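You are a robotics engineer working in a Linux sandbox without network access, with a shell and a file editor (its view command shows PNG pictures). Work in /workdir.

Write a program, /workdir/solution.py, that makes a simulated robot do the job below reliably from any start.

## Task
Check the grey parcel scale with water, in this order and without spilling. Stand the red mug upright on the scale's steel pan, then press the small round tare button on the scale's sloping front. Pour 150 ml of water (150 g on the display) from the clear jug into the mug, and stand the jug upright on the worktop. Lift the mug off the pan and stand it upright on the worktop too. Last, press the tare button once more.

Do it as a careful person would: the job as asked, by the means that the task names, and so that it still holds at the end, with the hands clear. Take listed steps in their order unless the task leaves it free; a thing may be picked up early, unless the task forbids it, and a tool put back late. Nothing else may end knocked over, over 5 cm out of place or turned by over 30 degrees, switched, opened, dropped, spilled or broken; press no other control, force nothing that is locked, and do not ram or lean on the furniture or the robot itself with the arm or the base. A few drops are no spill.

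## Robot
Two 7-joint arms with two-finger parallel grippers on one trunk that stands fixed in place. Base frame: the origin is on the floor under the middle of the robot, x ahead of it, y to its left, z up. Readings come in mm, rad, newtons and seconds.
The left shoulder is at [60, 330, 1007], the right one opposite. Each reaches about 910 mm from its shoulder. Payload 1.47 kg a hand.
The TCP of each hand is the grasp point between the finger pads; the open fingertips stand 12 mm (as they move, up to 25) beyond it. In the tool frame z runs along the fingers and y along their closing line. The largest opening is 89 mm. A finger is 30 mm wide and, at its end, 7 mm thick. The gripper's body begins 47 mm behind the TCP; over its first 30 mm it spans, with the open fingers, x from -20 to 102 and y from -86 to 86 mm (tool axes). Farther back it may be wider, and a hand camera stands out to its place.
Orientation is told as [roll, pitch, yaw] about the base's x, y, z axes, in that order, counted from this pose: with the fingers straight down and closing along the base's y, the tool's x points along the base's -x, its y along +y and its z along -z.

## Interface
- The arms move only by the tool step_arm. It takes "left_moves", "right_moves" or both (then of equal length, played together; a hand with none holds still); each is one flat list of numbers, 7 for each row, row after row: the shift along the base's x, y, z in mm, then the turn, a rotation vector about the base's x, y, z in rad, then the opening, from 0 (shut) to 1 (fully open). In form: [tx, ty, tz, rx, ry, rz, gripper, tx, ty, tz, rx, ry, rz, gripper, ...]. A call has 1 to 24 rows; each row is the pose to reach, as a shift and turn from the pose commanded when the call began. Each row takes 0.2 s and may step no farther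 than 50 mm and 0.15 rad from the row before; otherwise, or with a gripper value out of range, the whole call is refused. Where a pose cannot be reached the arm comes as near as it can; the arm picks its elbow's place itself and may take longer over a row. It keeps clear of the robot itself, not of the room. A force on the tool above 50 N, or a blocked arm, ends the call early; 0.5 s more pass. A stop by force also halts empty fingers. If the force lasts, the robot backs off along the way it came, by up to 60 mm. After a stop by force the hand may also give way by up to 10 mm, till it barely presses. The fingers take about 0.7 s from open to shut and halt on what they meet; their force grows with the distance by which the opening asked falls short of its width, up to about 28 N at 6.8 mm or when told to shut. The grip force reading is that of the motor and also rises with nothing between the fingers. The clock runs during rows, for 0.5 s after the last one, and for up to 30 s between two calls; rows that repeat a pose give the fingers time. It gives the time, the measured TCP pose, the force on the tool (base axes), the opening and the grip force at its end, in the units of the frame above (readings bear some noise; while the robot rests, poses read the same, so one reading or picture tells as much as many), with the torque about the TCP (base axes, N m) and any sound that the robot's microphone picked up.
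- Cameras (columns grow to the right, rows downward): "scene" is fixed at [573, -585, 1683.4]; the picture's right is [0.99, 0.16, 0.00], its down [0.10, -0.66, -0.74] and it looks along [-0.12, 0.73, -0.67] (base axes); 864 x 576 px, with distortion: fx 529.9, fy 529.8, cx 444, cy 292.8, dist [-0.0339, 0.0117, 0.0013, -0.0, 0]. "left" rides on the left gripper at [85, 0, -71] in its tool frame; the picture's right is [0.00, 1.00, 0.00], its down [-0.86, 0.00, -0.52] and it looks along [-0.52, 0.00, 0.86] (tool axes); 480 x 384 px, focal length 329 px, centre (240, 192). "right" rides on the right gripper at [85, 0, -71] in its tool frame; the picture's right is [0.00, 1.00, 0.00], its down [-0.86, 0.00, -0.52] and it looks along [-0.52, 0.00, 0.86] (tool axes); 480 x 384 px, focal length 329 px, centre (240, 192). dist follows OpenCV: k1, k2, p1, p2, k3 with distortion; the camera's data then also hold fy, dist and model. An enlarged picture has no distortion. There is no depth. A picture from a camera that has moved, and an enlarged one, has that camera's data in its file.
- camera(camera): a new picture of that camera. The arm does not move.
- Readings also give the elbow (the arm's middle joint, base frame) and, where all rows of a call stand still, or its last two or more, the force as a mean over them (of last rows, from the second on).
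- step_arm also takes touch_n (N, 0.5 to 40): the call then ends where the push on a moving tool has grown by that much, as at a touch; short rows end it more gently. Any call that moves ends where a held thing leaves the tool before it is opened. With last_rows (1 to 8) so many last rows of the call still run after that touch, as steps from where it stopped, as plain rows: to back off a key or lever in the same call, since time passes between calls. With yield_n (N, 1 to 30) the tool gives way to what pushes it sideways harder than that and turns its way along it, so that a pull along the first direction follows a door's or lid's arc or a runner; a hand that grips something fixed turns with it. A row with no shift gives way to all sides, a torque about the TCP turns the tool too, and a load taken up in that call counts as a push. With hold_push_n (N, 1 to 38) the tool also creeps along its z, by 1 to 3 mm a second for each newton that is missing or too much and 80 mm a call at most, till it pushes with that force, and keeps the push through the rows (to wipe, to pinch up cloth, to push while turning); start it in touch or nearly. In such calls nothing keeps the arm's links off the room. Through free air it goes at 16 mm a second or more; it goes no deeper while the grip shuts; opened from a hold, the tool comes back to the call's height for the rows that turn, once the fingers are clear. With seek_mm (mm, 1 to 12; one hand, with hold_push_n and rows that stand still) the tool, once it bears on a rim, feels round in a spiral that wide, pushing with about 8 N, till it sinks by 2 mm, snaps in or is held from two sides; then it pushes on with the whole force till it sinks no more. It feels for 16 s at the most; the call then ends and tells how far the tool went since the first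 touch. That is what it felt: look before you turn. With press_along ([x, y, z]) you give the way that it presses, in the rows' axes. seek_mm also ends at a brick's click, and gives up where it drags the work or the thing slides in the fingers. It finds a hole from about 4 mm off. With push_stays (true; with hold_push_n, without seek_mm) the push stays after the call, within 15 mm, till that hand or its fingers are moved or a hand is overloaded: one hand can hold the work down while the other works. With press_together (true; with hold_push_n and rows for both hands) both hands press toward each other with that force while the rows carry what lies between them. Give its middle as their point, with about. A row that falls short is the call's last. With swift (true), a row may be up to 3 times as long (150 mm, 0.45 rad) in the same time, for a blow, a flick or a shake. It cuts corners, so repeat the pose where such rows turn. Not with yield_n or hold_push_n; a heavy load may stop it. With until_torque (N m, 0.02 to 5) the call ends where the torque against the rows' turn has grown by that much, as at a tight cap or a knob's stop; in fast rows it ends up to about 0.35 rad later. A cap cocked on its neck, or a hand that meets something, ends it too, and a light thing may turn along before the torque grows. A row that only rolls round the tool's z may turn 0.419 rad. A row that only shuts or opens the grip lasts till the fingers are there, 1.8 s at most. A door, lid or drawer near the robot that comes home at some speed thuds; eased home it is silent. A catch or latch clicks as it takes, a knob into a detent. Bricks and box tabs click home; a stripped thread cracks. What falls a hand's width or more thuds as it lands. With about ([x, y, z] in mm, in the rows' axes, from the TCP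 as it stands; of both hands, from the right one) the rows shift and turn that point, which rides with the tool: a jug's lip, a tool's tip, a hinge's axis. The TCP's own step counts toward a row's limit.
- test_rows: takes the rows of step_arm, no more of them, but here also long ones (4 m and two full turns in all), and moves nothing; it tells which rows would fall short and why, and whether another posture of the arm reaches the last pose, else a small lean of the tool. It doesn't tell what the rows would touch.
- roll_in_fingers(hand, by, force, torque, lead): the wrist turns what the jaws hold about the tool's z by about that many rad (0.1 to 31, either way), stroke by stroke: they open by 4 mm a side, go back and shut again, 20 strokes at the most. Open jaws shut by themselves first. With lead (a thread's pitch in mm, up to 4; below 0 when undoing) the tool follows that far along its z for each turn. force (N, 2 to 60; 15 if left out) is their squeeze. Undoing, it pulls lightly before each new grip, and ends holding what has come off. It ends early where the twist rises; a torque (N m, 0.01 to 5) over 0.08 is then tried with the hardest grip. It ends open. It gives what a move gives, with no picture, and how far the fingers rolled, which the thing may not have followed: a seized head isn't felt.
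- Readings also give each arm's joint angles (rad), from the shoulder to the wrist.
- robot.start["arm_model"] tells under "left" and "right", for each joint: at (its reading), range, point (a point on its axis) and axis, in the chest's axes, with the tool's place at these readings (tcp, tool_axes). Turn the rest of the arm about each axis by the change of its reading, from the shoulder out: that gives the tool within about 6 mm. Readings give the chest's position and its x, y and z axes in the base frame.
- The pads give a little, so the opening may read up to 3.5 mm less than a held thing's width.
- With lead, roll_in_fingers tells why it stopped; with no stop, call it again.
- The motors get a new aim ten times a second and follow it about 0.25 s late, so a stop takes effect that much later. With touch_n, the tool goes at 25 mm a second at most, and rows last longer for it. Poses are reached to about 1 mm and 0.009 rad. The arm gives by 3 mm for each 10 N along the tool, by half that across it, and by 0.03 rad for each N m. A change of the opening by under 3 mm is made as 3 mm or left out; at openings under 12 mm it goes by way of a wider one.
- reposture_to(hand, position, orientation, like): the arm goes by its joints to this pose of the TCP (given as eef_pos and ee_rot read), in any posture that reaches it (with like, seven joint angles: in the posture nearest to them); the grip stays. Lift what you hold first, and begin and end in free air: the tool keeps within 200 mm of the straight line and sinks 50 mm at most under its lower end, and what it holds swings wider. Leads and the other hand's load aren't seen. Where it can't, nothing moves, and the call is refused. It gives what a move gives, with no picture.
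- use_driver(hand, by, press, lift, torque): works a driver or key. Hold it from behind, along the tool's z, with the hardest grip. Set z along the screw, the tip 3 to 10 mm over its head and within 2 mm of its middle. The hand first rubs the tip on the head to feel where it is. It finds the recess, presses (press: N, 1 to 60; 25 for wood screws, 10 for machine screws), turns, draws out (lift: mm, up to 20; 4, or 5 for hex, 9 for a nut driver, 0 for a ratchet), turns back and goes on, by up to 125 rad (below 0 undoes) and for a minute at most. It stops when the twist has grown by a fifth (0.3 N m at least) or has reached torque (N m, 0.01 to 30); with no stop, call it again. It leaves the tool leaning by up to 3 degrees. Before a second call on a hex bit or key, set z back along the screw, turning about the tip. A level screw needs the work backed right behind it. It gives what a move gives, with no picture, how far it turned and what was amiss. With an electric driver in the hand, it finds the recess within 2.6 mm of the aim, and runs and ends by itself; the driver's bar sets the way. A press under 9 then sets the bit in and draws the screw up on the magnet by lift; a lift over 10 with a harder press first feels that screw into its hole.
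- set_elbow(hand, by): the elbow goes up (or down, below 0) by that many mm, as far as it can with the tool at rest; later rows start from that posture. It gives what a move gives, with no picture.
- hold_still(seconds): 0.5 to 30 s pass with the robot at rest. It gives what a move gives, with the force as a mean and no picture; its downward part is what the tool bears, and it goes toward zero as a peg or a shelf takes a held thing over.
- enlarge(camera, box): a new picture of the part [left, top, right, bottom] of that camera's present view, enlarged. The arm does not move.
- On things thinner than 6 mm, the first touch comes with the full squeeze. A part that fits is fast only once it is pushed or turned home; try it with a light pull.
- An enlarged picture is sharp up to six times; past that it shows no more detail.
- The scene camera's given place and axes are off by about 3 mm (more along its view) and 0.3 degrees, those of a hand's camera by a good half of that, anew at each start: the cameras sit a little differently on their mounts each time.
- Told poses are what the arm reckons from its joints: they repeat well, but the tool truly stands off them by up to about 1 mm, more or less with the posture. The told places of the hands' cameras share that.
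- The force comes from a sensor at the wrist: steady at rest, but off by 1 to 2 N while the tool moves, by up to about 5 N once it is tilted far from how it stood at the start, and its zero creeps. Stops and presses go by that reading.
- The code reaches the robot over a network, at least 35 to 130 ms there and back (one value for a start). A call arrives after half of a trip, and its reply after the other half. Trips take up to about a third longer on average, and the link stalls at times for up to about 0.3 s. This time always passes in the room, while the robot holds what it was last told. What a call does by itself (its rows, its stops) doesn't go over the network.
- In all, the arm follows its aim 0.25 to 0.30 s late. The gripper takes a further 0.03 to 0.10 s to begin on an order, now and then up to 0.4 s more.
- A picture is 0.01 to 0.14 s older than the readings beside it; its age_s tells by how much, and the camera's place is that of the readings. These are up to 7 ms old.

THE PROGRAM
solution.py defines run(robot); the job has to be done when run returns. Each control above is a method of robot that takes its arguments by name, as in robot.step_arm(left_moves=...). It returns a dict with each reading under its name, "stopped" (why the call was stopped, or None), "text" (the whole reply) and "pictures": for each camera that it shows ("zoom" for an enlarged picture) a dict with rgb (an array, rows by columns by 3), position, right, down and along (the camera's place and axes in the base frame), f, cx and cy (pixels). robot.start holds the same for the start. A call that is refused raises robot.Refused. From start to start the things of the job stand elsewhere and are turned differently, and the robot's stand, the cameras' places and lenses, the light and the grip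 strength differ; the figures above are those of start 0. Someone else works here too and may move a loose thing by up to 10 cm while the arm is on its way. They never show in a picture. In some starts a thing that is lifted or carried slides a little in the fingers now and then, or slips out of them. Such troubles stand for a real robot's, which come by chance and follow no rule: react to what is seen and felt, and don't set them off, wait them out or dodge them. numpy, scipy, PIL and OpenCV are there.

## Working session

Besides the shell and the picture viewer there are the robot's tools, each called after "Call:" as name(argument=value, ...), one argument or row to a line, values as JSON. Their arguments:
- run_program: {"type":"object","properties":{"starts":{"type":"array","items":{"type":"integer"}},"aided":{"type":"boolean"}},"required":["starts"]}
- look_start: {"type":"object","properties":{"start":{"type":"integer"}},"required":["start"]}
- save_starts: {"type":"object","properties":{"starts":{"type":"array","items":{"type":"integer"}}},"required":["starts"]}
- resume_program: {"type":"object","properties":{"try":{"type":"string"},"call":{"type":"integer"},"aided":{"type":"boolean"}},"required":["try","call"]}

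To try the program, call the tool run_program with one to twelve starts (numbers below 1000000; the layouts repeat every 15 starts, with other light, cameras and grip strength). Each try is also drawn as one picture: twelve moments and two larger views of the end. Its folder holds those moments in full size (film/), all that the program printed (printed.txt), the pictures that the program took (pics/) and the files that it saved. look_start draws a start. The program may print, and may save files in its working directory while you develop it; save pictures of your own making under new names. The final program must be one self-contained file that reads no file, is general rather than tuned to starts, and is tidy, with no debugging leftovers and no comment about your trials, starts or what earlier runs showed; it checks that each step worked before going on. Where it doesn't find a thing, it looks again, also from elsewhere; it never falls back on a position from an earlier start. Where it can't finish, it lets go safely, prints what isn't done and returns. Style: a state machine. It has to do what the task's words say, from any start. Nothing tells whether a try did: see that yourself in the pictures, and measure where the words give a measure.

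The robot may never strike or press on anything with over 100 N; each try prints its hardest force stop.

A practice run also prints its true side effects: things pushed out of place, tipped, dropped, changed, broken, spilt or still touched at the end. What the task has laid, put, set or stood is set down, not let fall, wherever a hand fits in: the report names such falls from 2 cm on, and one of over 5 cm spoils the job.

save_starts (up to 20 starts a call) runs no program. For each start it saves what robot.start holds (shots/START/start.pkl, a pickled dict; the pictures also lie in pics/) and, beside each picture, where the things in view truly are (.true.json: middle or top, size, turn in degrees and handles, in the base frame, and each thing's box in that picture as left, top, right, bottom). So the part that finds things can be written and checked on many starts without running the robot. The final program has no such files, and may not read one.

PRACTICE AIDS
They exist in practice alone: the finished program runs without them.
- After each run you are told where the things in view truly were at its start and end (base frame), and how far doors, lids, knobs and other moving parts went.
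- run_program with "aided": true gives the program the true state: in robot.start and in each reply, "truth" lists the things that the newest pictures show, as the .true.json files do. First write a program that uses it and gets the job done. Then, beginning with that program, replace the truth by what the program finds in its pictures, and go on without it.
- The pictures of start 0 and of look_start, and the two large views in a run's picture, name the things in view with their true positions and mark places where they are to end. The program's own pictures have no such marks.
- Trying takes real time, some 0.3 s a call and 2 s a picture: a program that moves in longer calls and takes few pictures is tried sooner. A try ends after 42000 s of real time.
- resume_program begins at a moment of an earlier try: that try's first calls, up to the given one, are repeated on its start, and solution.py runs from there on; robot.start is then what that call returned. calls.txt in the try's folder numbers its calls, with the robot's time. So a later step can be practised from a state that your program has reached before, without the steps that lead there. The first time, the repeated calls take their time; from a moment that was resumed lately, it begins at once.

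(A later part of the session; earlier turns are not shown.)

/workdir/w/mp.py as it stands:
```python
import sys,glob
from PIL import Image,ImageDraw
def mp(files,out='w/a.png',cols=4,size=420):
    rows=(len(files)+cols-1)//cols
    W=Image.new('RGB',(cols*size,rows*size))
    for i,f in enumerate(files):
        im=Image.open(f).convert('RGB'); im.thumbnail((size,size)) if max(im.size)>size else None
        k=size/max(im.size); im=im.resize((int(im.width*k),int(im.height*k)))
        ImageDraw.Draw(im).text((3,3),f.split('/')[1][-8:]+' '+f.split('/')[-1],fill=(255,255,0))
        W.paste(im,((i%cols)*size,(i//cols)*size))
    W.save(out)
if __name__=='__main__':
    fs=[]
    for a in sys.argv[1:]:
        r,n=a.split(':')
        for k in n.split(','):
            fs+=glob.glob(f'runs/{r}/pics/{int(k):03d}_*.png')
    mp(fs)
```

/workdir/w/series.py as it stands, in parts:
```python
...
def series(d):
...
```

View /workdir/runs/048_start614/film.png

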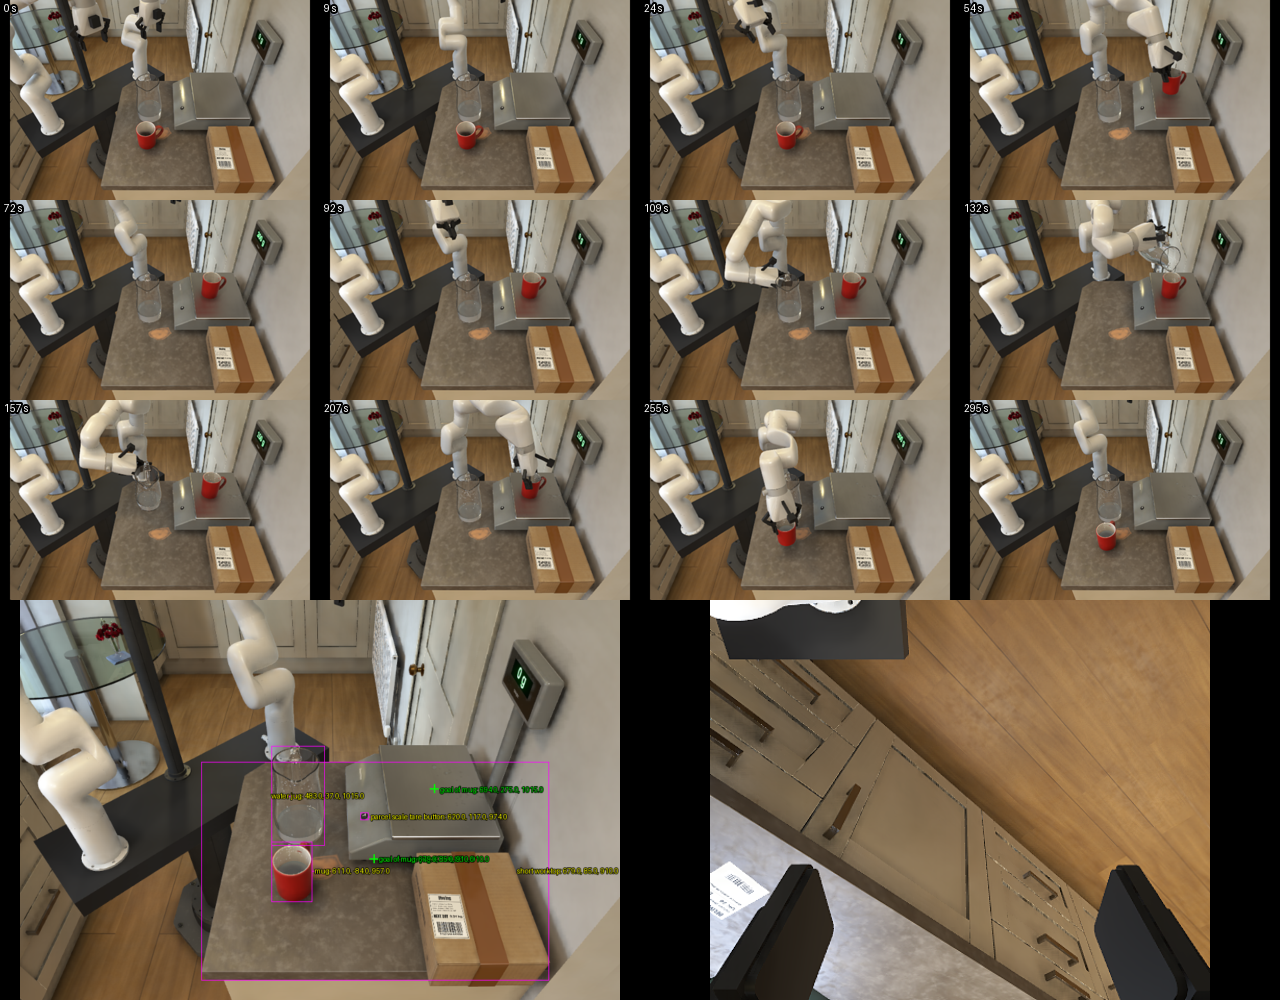

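View /workdir/runs/048_start610/film.png

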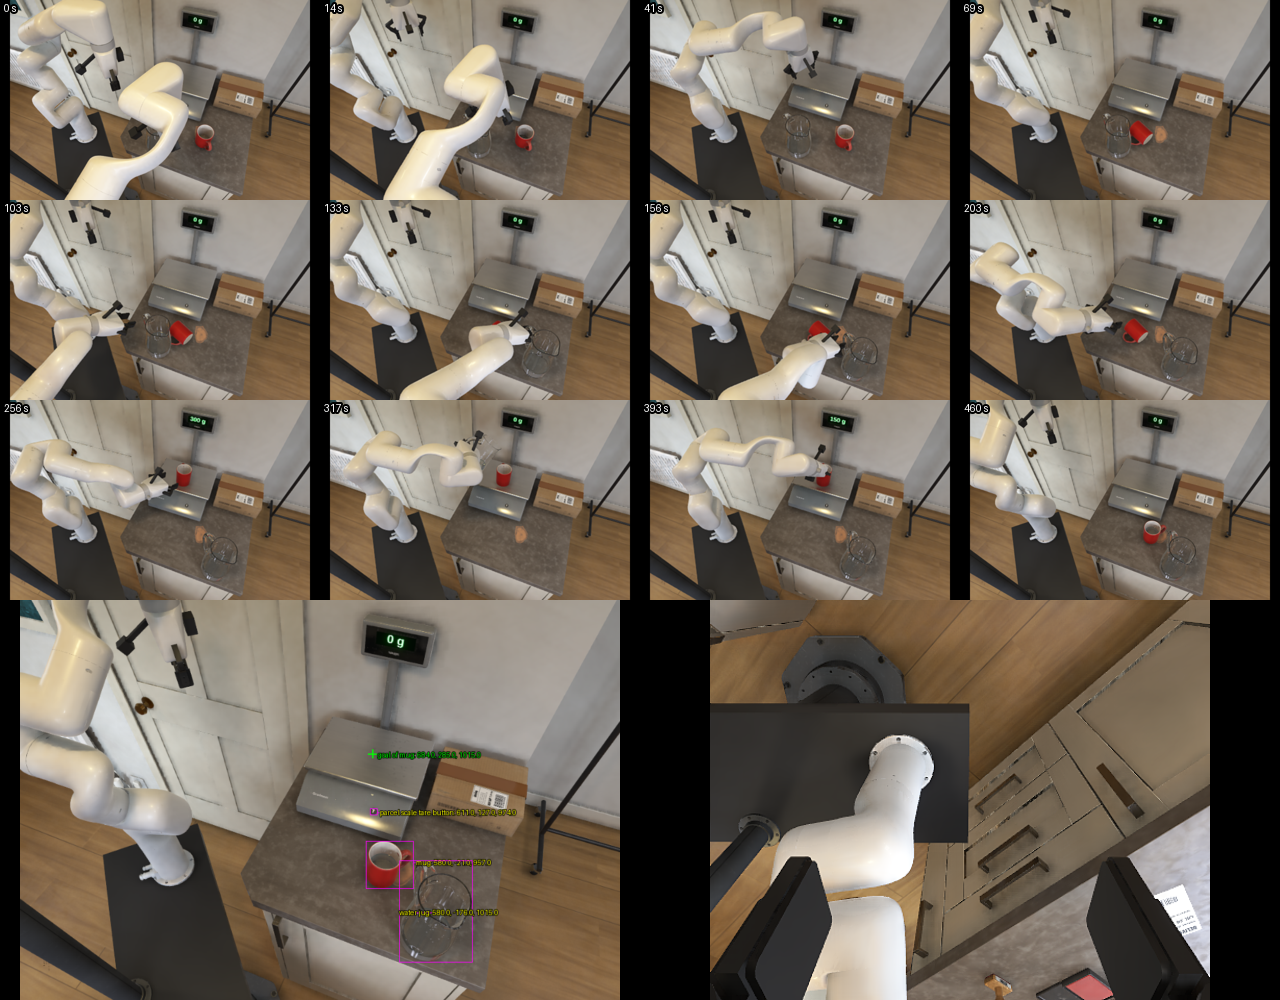

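View /workdir/runs/048_start608/film.png

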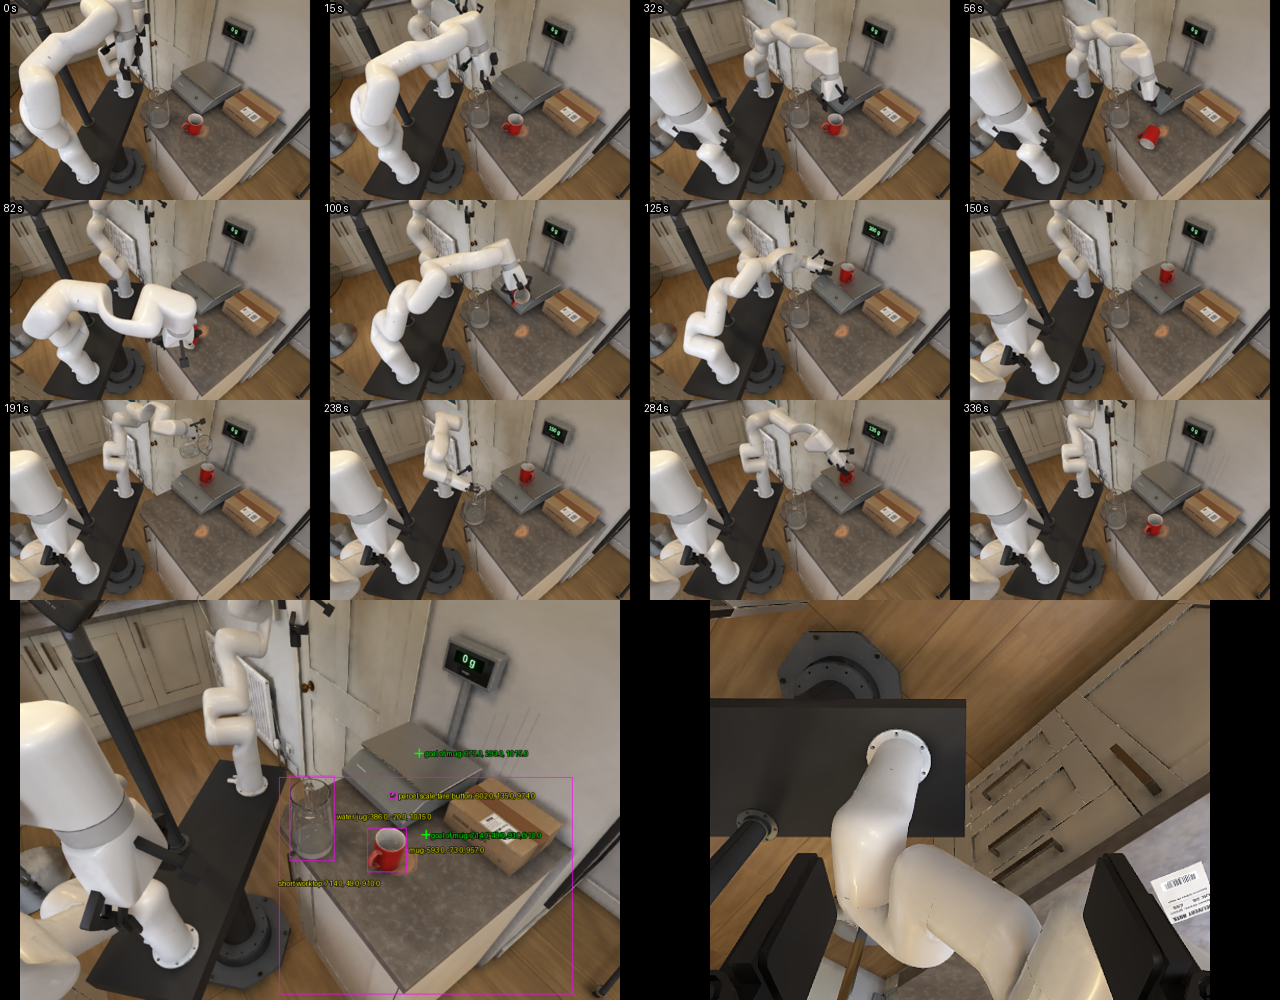

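View /workdir/w/b.png

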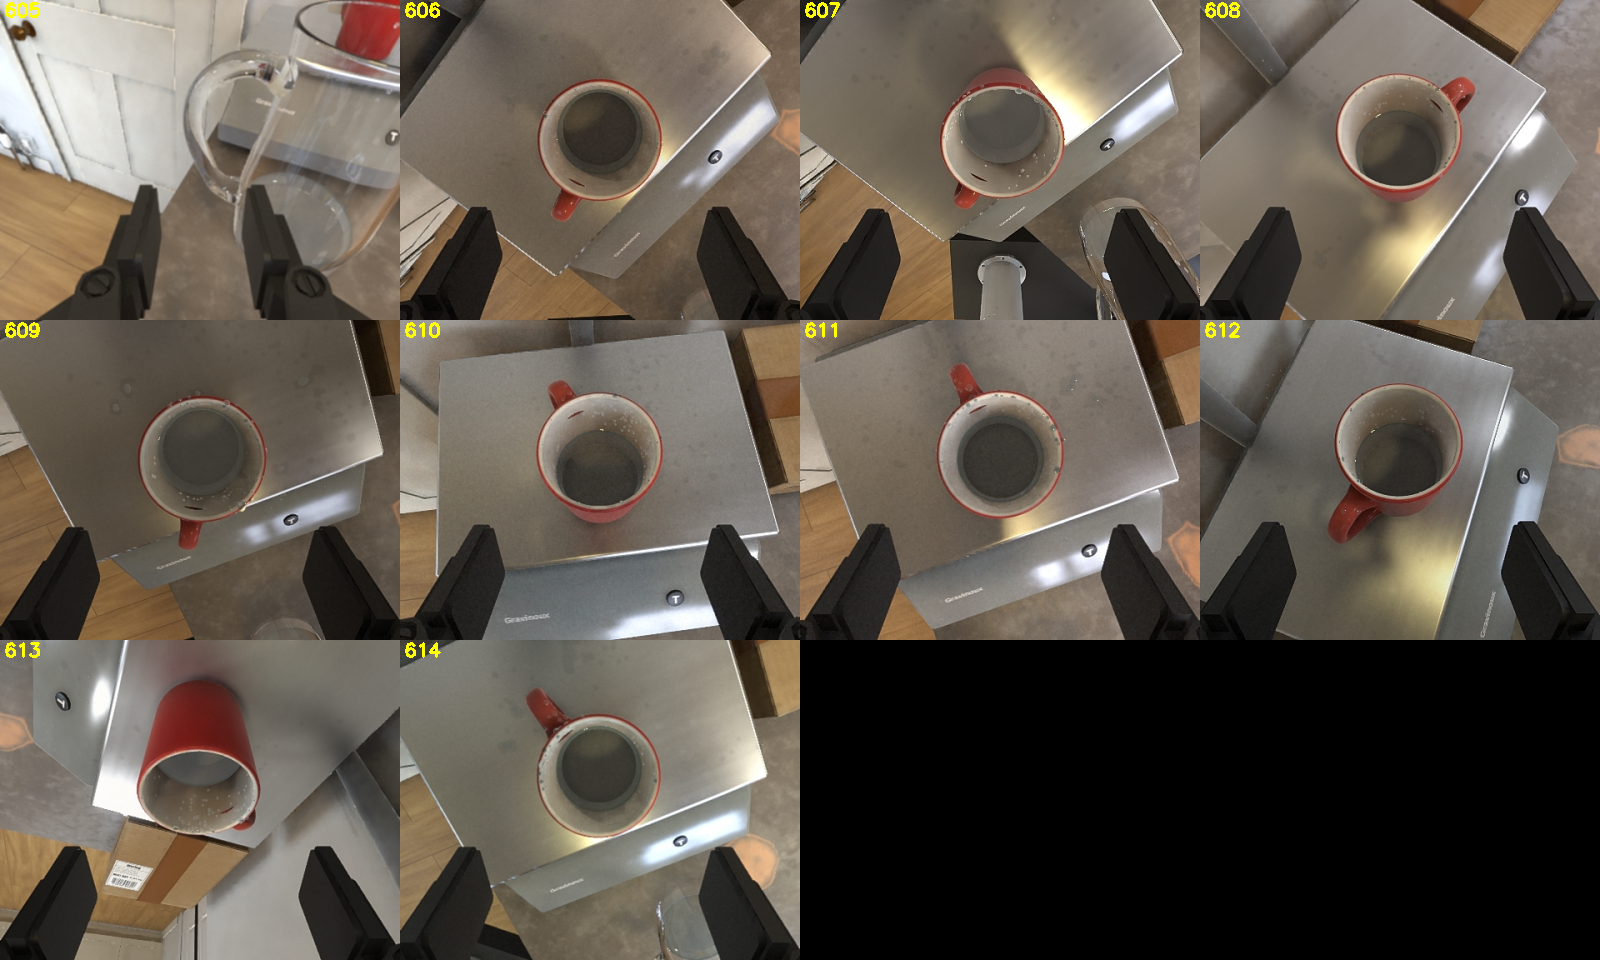

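```bash
cd /workdir && cat w/series.py | head -30; awk '$2>195 && $2<262' runs/048_start614/calls.txt | tr '\n' ';' | cut -c1-1800; echo; ls runs/048_start614/pics/*.png | tail -22 | xargs -n1 basename | tr '\n' ' '; echo; ls runs/048_start605/pics/*_left.png | tail -9 | xargs -n1 basename | tr '\n' ' '
```

```text
import sys,json,glob,re; sys.path.insert(0,'.')
import numpy as np
from PIL import Image
from solution import *
PAN={0:(626,414,-45),1:(699,341,-45),2:(750,290,-45),3:(732,307,-45),4:(618,351,-45),5:(872,158,-90),6:(718,322,-45),7:(589,380,-45),8:(675,293,-45),9:(685,91,-90),10:(684,285,-45),11:(715,108,-90),12:(730,239,-45),13:(677,292,-45),14:(694,275,-45)}
def series(d):
    s=int(d.split('start')[1]); x,y,a=PAN[s%15]; S=standing([x,y,1013],a)
    if s%15==4: S=standing([x,y,1008],a)@turn(Y,-2.85)
    calls=[(float(l.split()[1]),l.split()[3]) for l in open(d+'/calls.txt')]
    pics=iter([f for f in sorted(glob.glob(d+'/pics/*.png')) if not f.split('/')[-1].startswith('000')]); out=[]
    for t,c in calls:
        if c in('camera','enlarge'):
            f=next(pics); p=json.load(open(f[:-4]+'.json')); p['rgb']=np.array(Image.open(f).convert('RGB')); v=View(p)
            W=apply(S,WINDOW); g=read_display(v,S) if c=='enlarge' and norm(v.project(W)-v.size/2)<.3*v.size[0] else None
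            out.append((t,'L' if g is None else g,f))
        else: out.append((t,c[0].upper(),None))
    return out
if __name__=='__main__':
  for d in sum((sorted(glob.glob('runs/'+a)) for a in sys.argv[1:]),[]):
    o=series(d); I=[i for i,(t,g,f) in enumerate(o) if isinstance(g,int) and 85<=g<=175]
    if not I: print(d,'none'); continue
    t0=o[I[0]][0]; txt=[]
    for g,grp in itertools.groupby(o[I[0]:I[-1]+1],key=lambda r:r[1]):
        grp=list(grp); txt.append(g if isinstance(g,str) else f'{g}@{grp[0][0]-t0:.1f}'+(f'-{grp[-1][0]-t0:.1f}x{len(grp)}' if len(grp)>1 else ''))
    print(d[5:],' '.join(txt))
193 197.7 s step_arm;194 199.0 s step_arm;195 200.1 s hold_still;196 200.2 s camera;197 200.6 s enlarge;198 203.5 s step_arm;199 203.6 s camera;200 206.8 s step_arm;201 206.8 s camera;202 208.8 s step_arm;203 210.8 s step_arm;204 211.9 s hold_still;205 213.9 s step_arm;206 215.0 s hold_still;207 216.4 s step_arm;208 219.2 s step_arm;209 221.1 s step_arm;210 223.5 s step_arm;211 223.6 s camera;212 226.6 s enlarge;213 237.9 s step_arm;214 239.0 s hold_still;215 239.1 s camera;216 239.4 s enlarge;217 242.2 s step_arm;218 242.3 s camera;219 245.4 s step_arm;220 245.4 s enlarge;221 247.5 s step_arm;222 249.3 s step_arm;223 250.4 s hold_still;224 255.3 s step_arm;225 256.1 s step_arm;226 257.2 s hold_still;227 258.0 s step_arm;228 258.9 s step_arm;229 259.7 s step_arm;230 260.5 s step_arm;231 261.4 s step_arm;

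181_zoom.png 182_zoom.png 186_zoom.png 214_zoom.png 215_zoom.png 221_left.png 222_zoom.png 224_left.png 227_left.png 238_left.png 239_zoom.png 243_left.png 244_zoom.png 246_left.png 248_zoom.png 272_left.png 273_zoom.png 274_zoom.png 277_zoom.png 282_zoom.png 285_zoom.png 286_zoom.png 
069_left.png 072_left.png 079_left.png 230_left.png 234_left.png 239_left.png 243_left.png 273_left.png 289_left.png 
```

```bash
cd /workdir && python3 w/mp.py 048_start614:227,238,239,243,248,286 048_start605:234,239 && cat > w/disp.py <<'EOF'
import sys; sys.path.insert(0,'w')
from series import *
rows=[]
for d in sorted(glob.glob('runs/047_start*')+glob.glob('runs/048_start*')):
    o=[r for r in series(d) if isinstance(r[1],int)]
    k=max(i for i,r in enumerate(o) if r[1]>0)
    ims=[cv2.resize(cv2.imread(r[2]),(150,100),interpolation=cv2.INTER_AREA) for r in (o[0],o[k],o[-1])]
    im=np.hstack(ims+[np.full((100,12,3),255,np.uint8)]); cv2.putText(im,d[-3:],(3,14),0,.5,(0,255,255),2); rows.append(im)
cv2.imwrite('w/c.png',np.vstack([np.hstack(rows[i:i+4]) for i in range(0,16,4)]))
EOF
timeout 550 python3 w/disp.py
```

```text
(no output)
```

View /workdir/w/a.png

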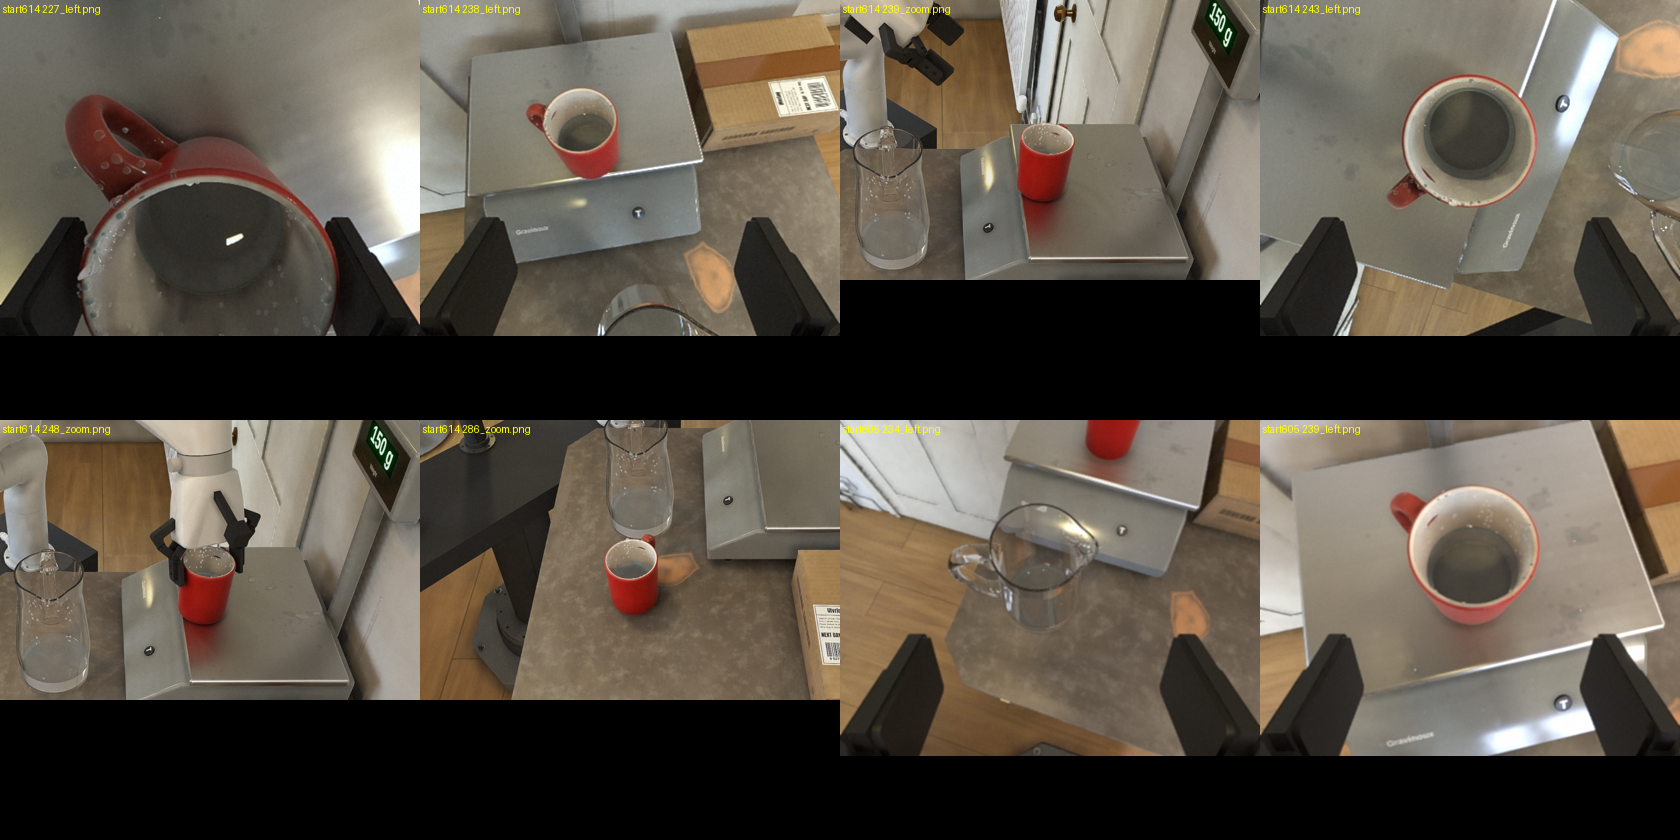

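View /workdir/w/c.png

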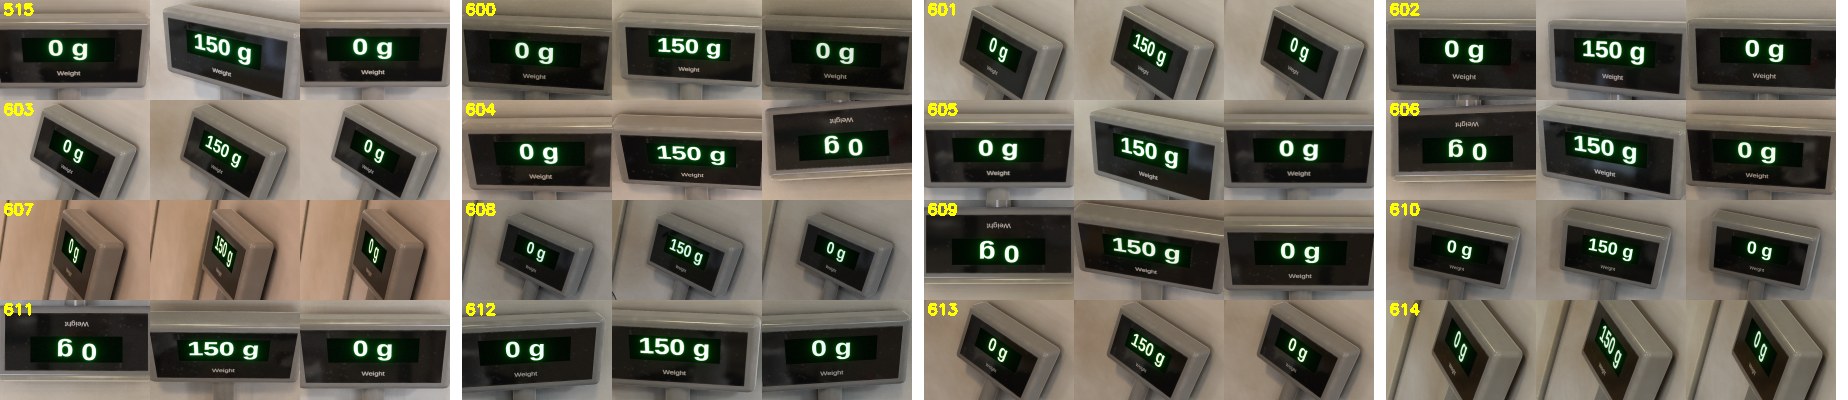

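```bash
cd /workdir && cmp solution.py runs/048_start614/solution.py && cmp solution.py runs/047_start600/solution.py && echo "tested file"; grep -nE "open\(|pickle|truth|imwrite|\.save\(|np\.load|sleep|TODO|debug|trial|start [0-9]" solution.py; grep -nE "^(import|from) |print\(" solution.py; sed -n 1,14p solution.py; python3 -c "import solution; print(callable(solution.run))"; grep -l "fell over\|Water may" runs/*/printed.txt; grep -l "155 g" runs/*/printed.txt
```

```text
tested file
8:import collections
9:import contextlib
10:import functools
11:import itertools
12:import re
14:import cv2
15:import numpy as np
16:from numpy.linalg import inv, norm
17:from scipy.spatial.transform import Rotation
1757:                print(f"setting the load down: {trouble}")
2051:            print(f"The display shows {grams} g" + (", which is too much." if grams > TARGET_GRAMS else "."))
2095:        print(f"getting the hand clear: {trouble}")
2105:            print(f"{STATES[state][0]}: {trouble}")
2115:        print("Not done: working without a spill. The mug fell over with water in it.")
2117:        print(f"Water may be spilt: the {' and the '.join(sorted(job.dropped))} slipped out with water inside.")
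2118:    print("The last step is done." if state == "done" else f"Not done: {STATES[state][0]}, and the steps after it.")
"""Check a parcel scale with 150 g of water, using two arms.

Lengths are in mm and poses are 4x4 matrices in the robot's base frame. The frames of the things:
  scale  origin in the middle of the pan's top, x to its right, y to its back, z up
  mug    origin in the middle of its foot, x toward the handle, z up
  jug    origin in the middle of its foot, x toward the handle (the spout is at -x), z up
"""
import collections
import contextlib
import functools
import itertools
import re

import cv2
True
runs/040_start404/printed.txt
runs/041_start412/printed.txt
runs/043_start500/printed.txt
runs/046_start518/printed.txt
runs/048_start614/printed.txt
runs/019_start10/printed.txt
runs/019_start12/printed.txt
runs/019_start2/printed.txt
runs/019_start5/printed.txt
runs/035_start317/printed.txt
runs/041_start409/printed.txt
runs/045_start514/printed.txt
```

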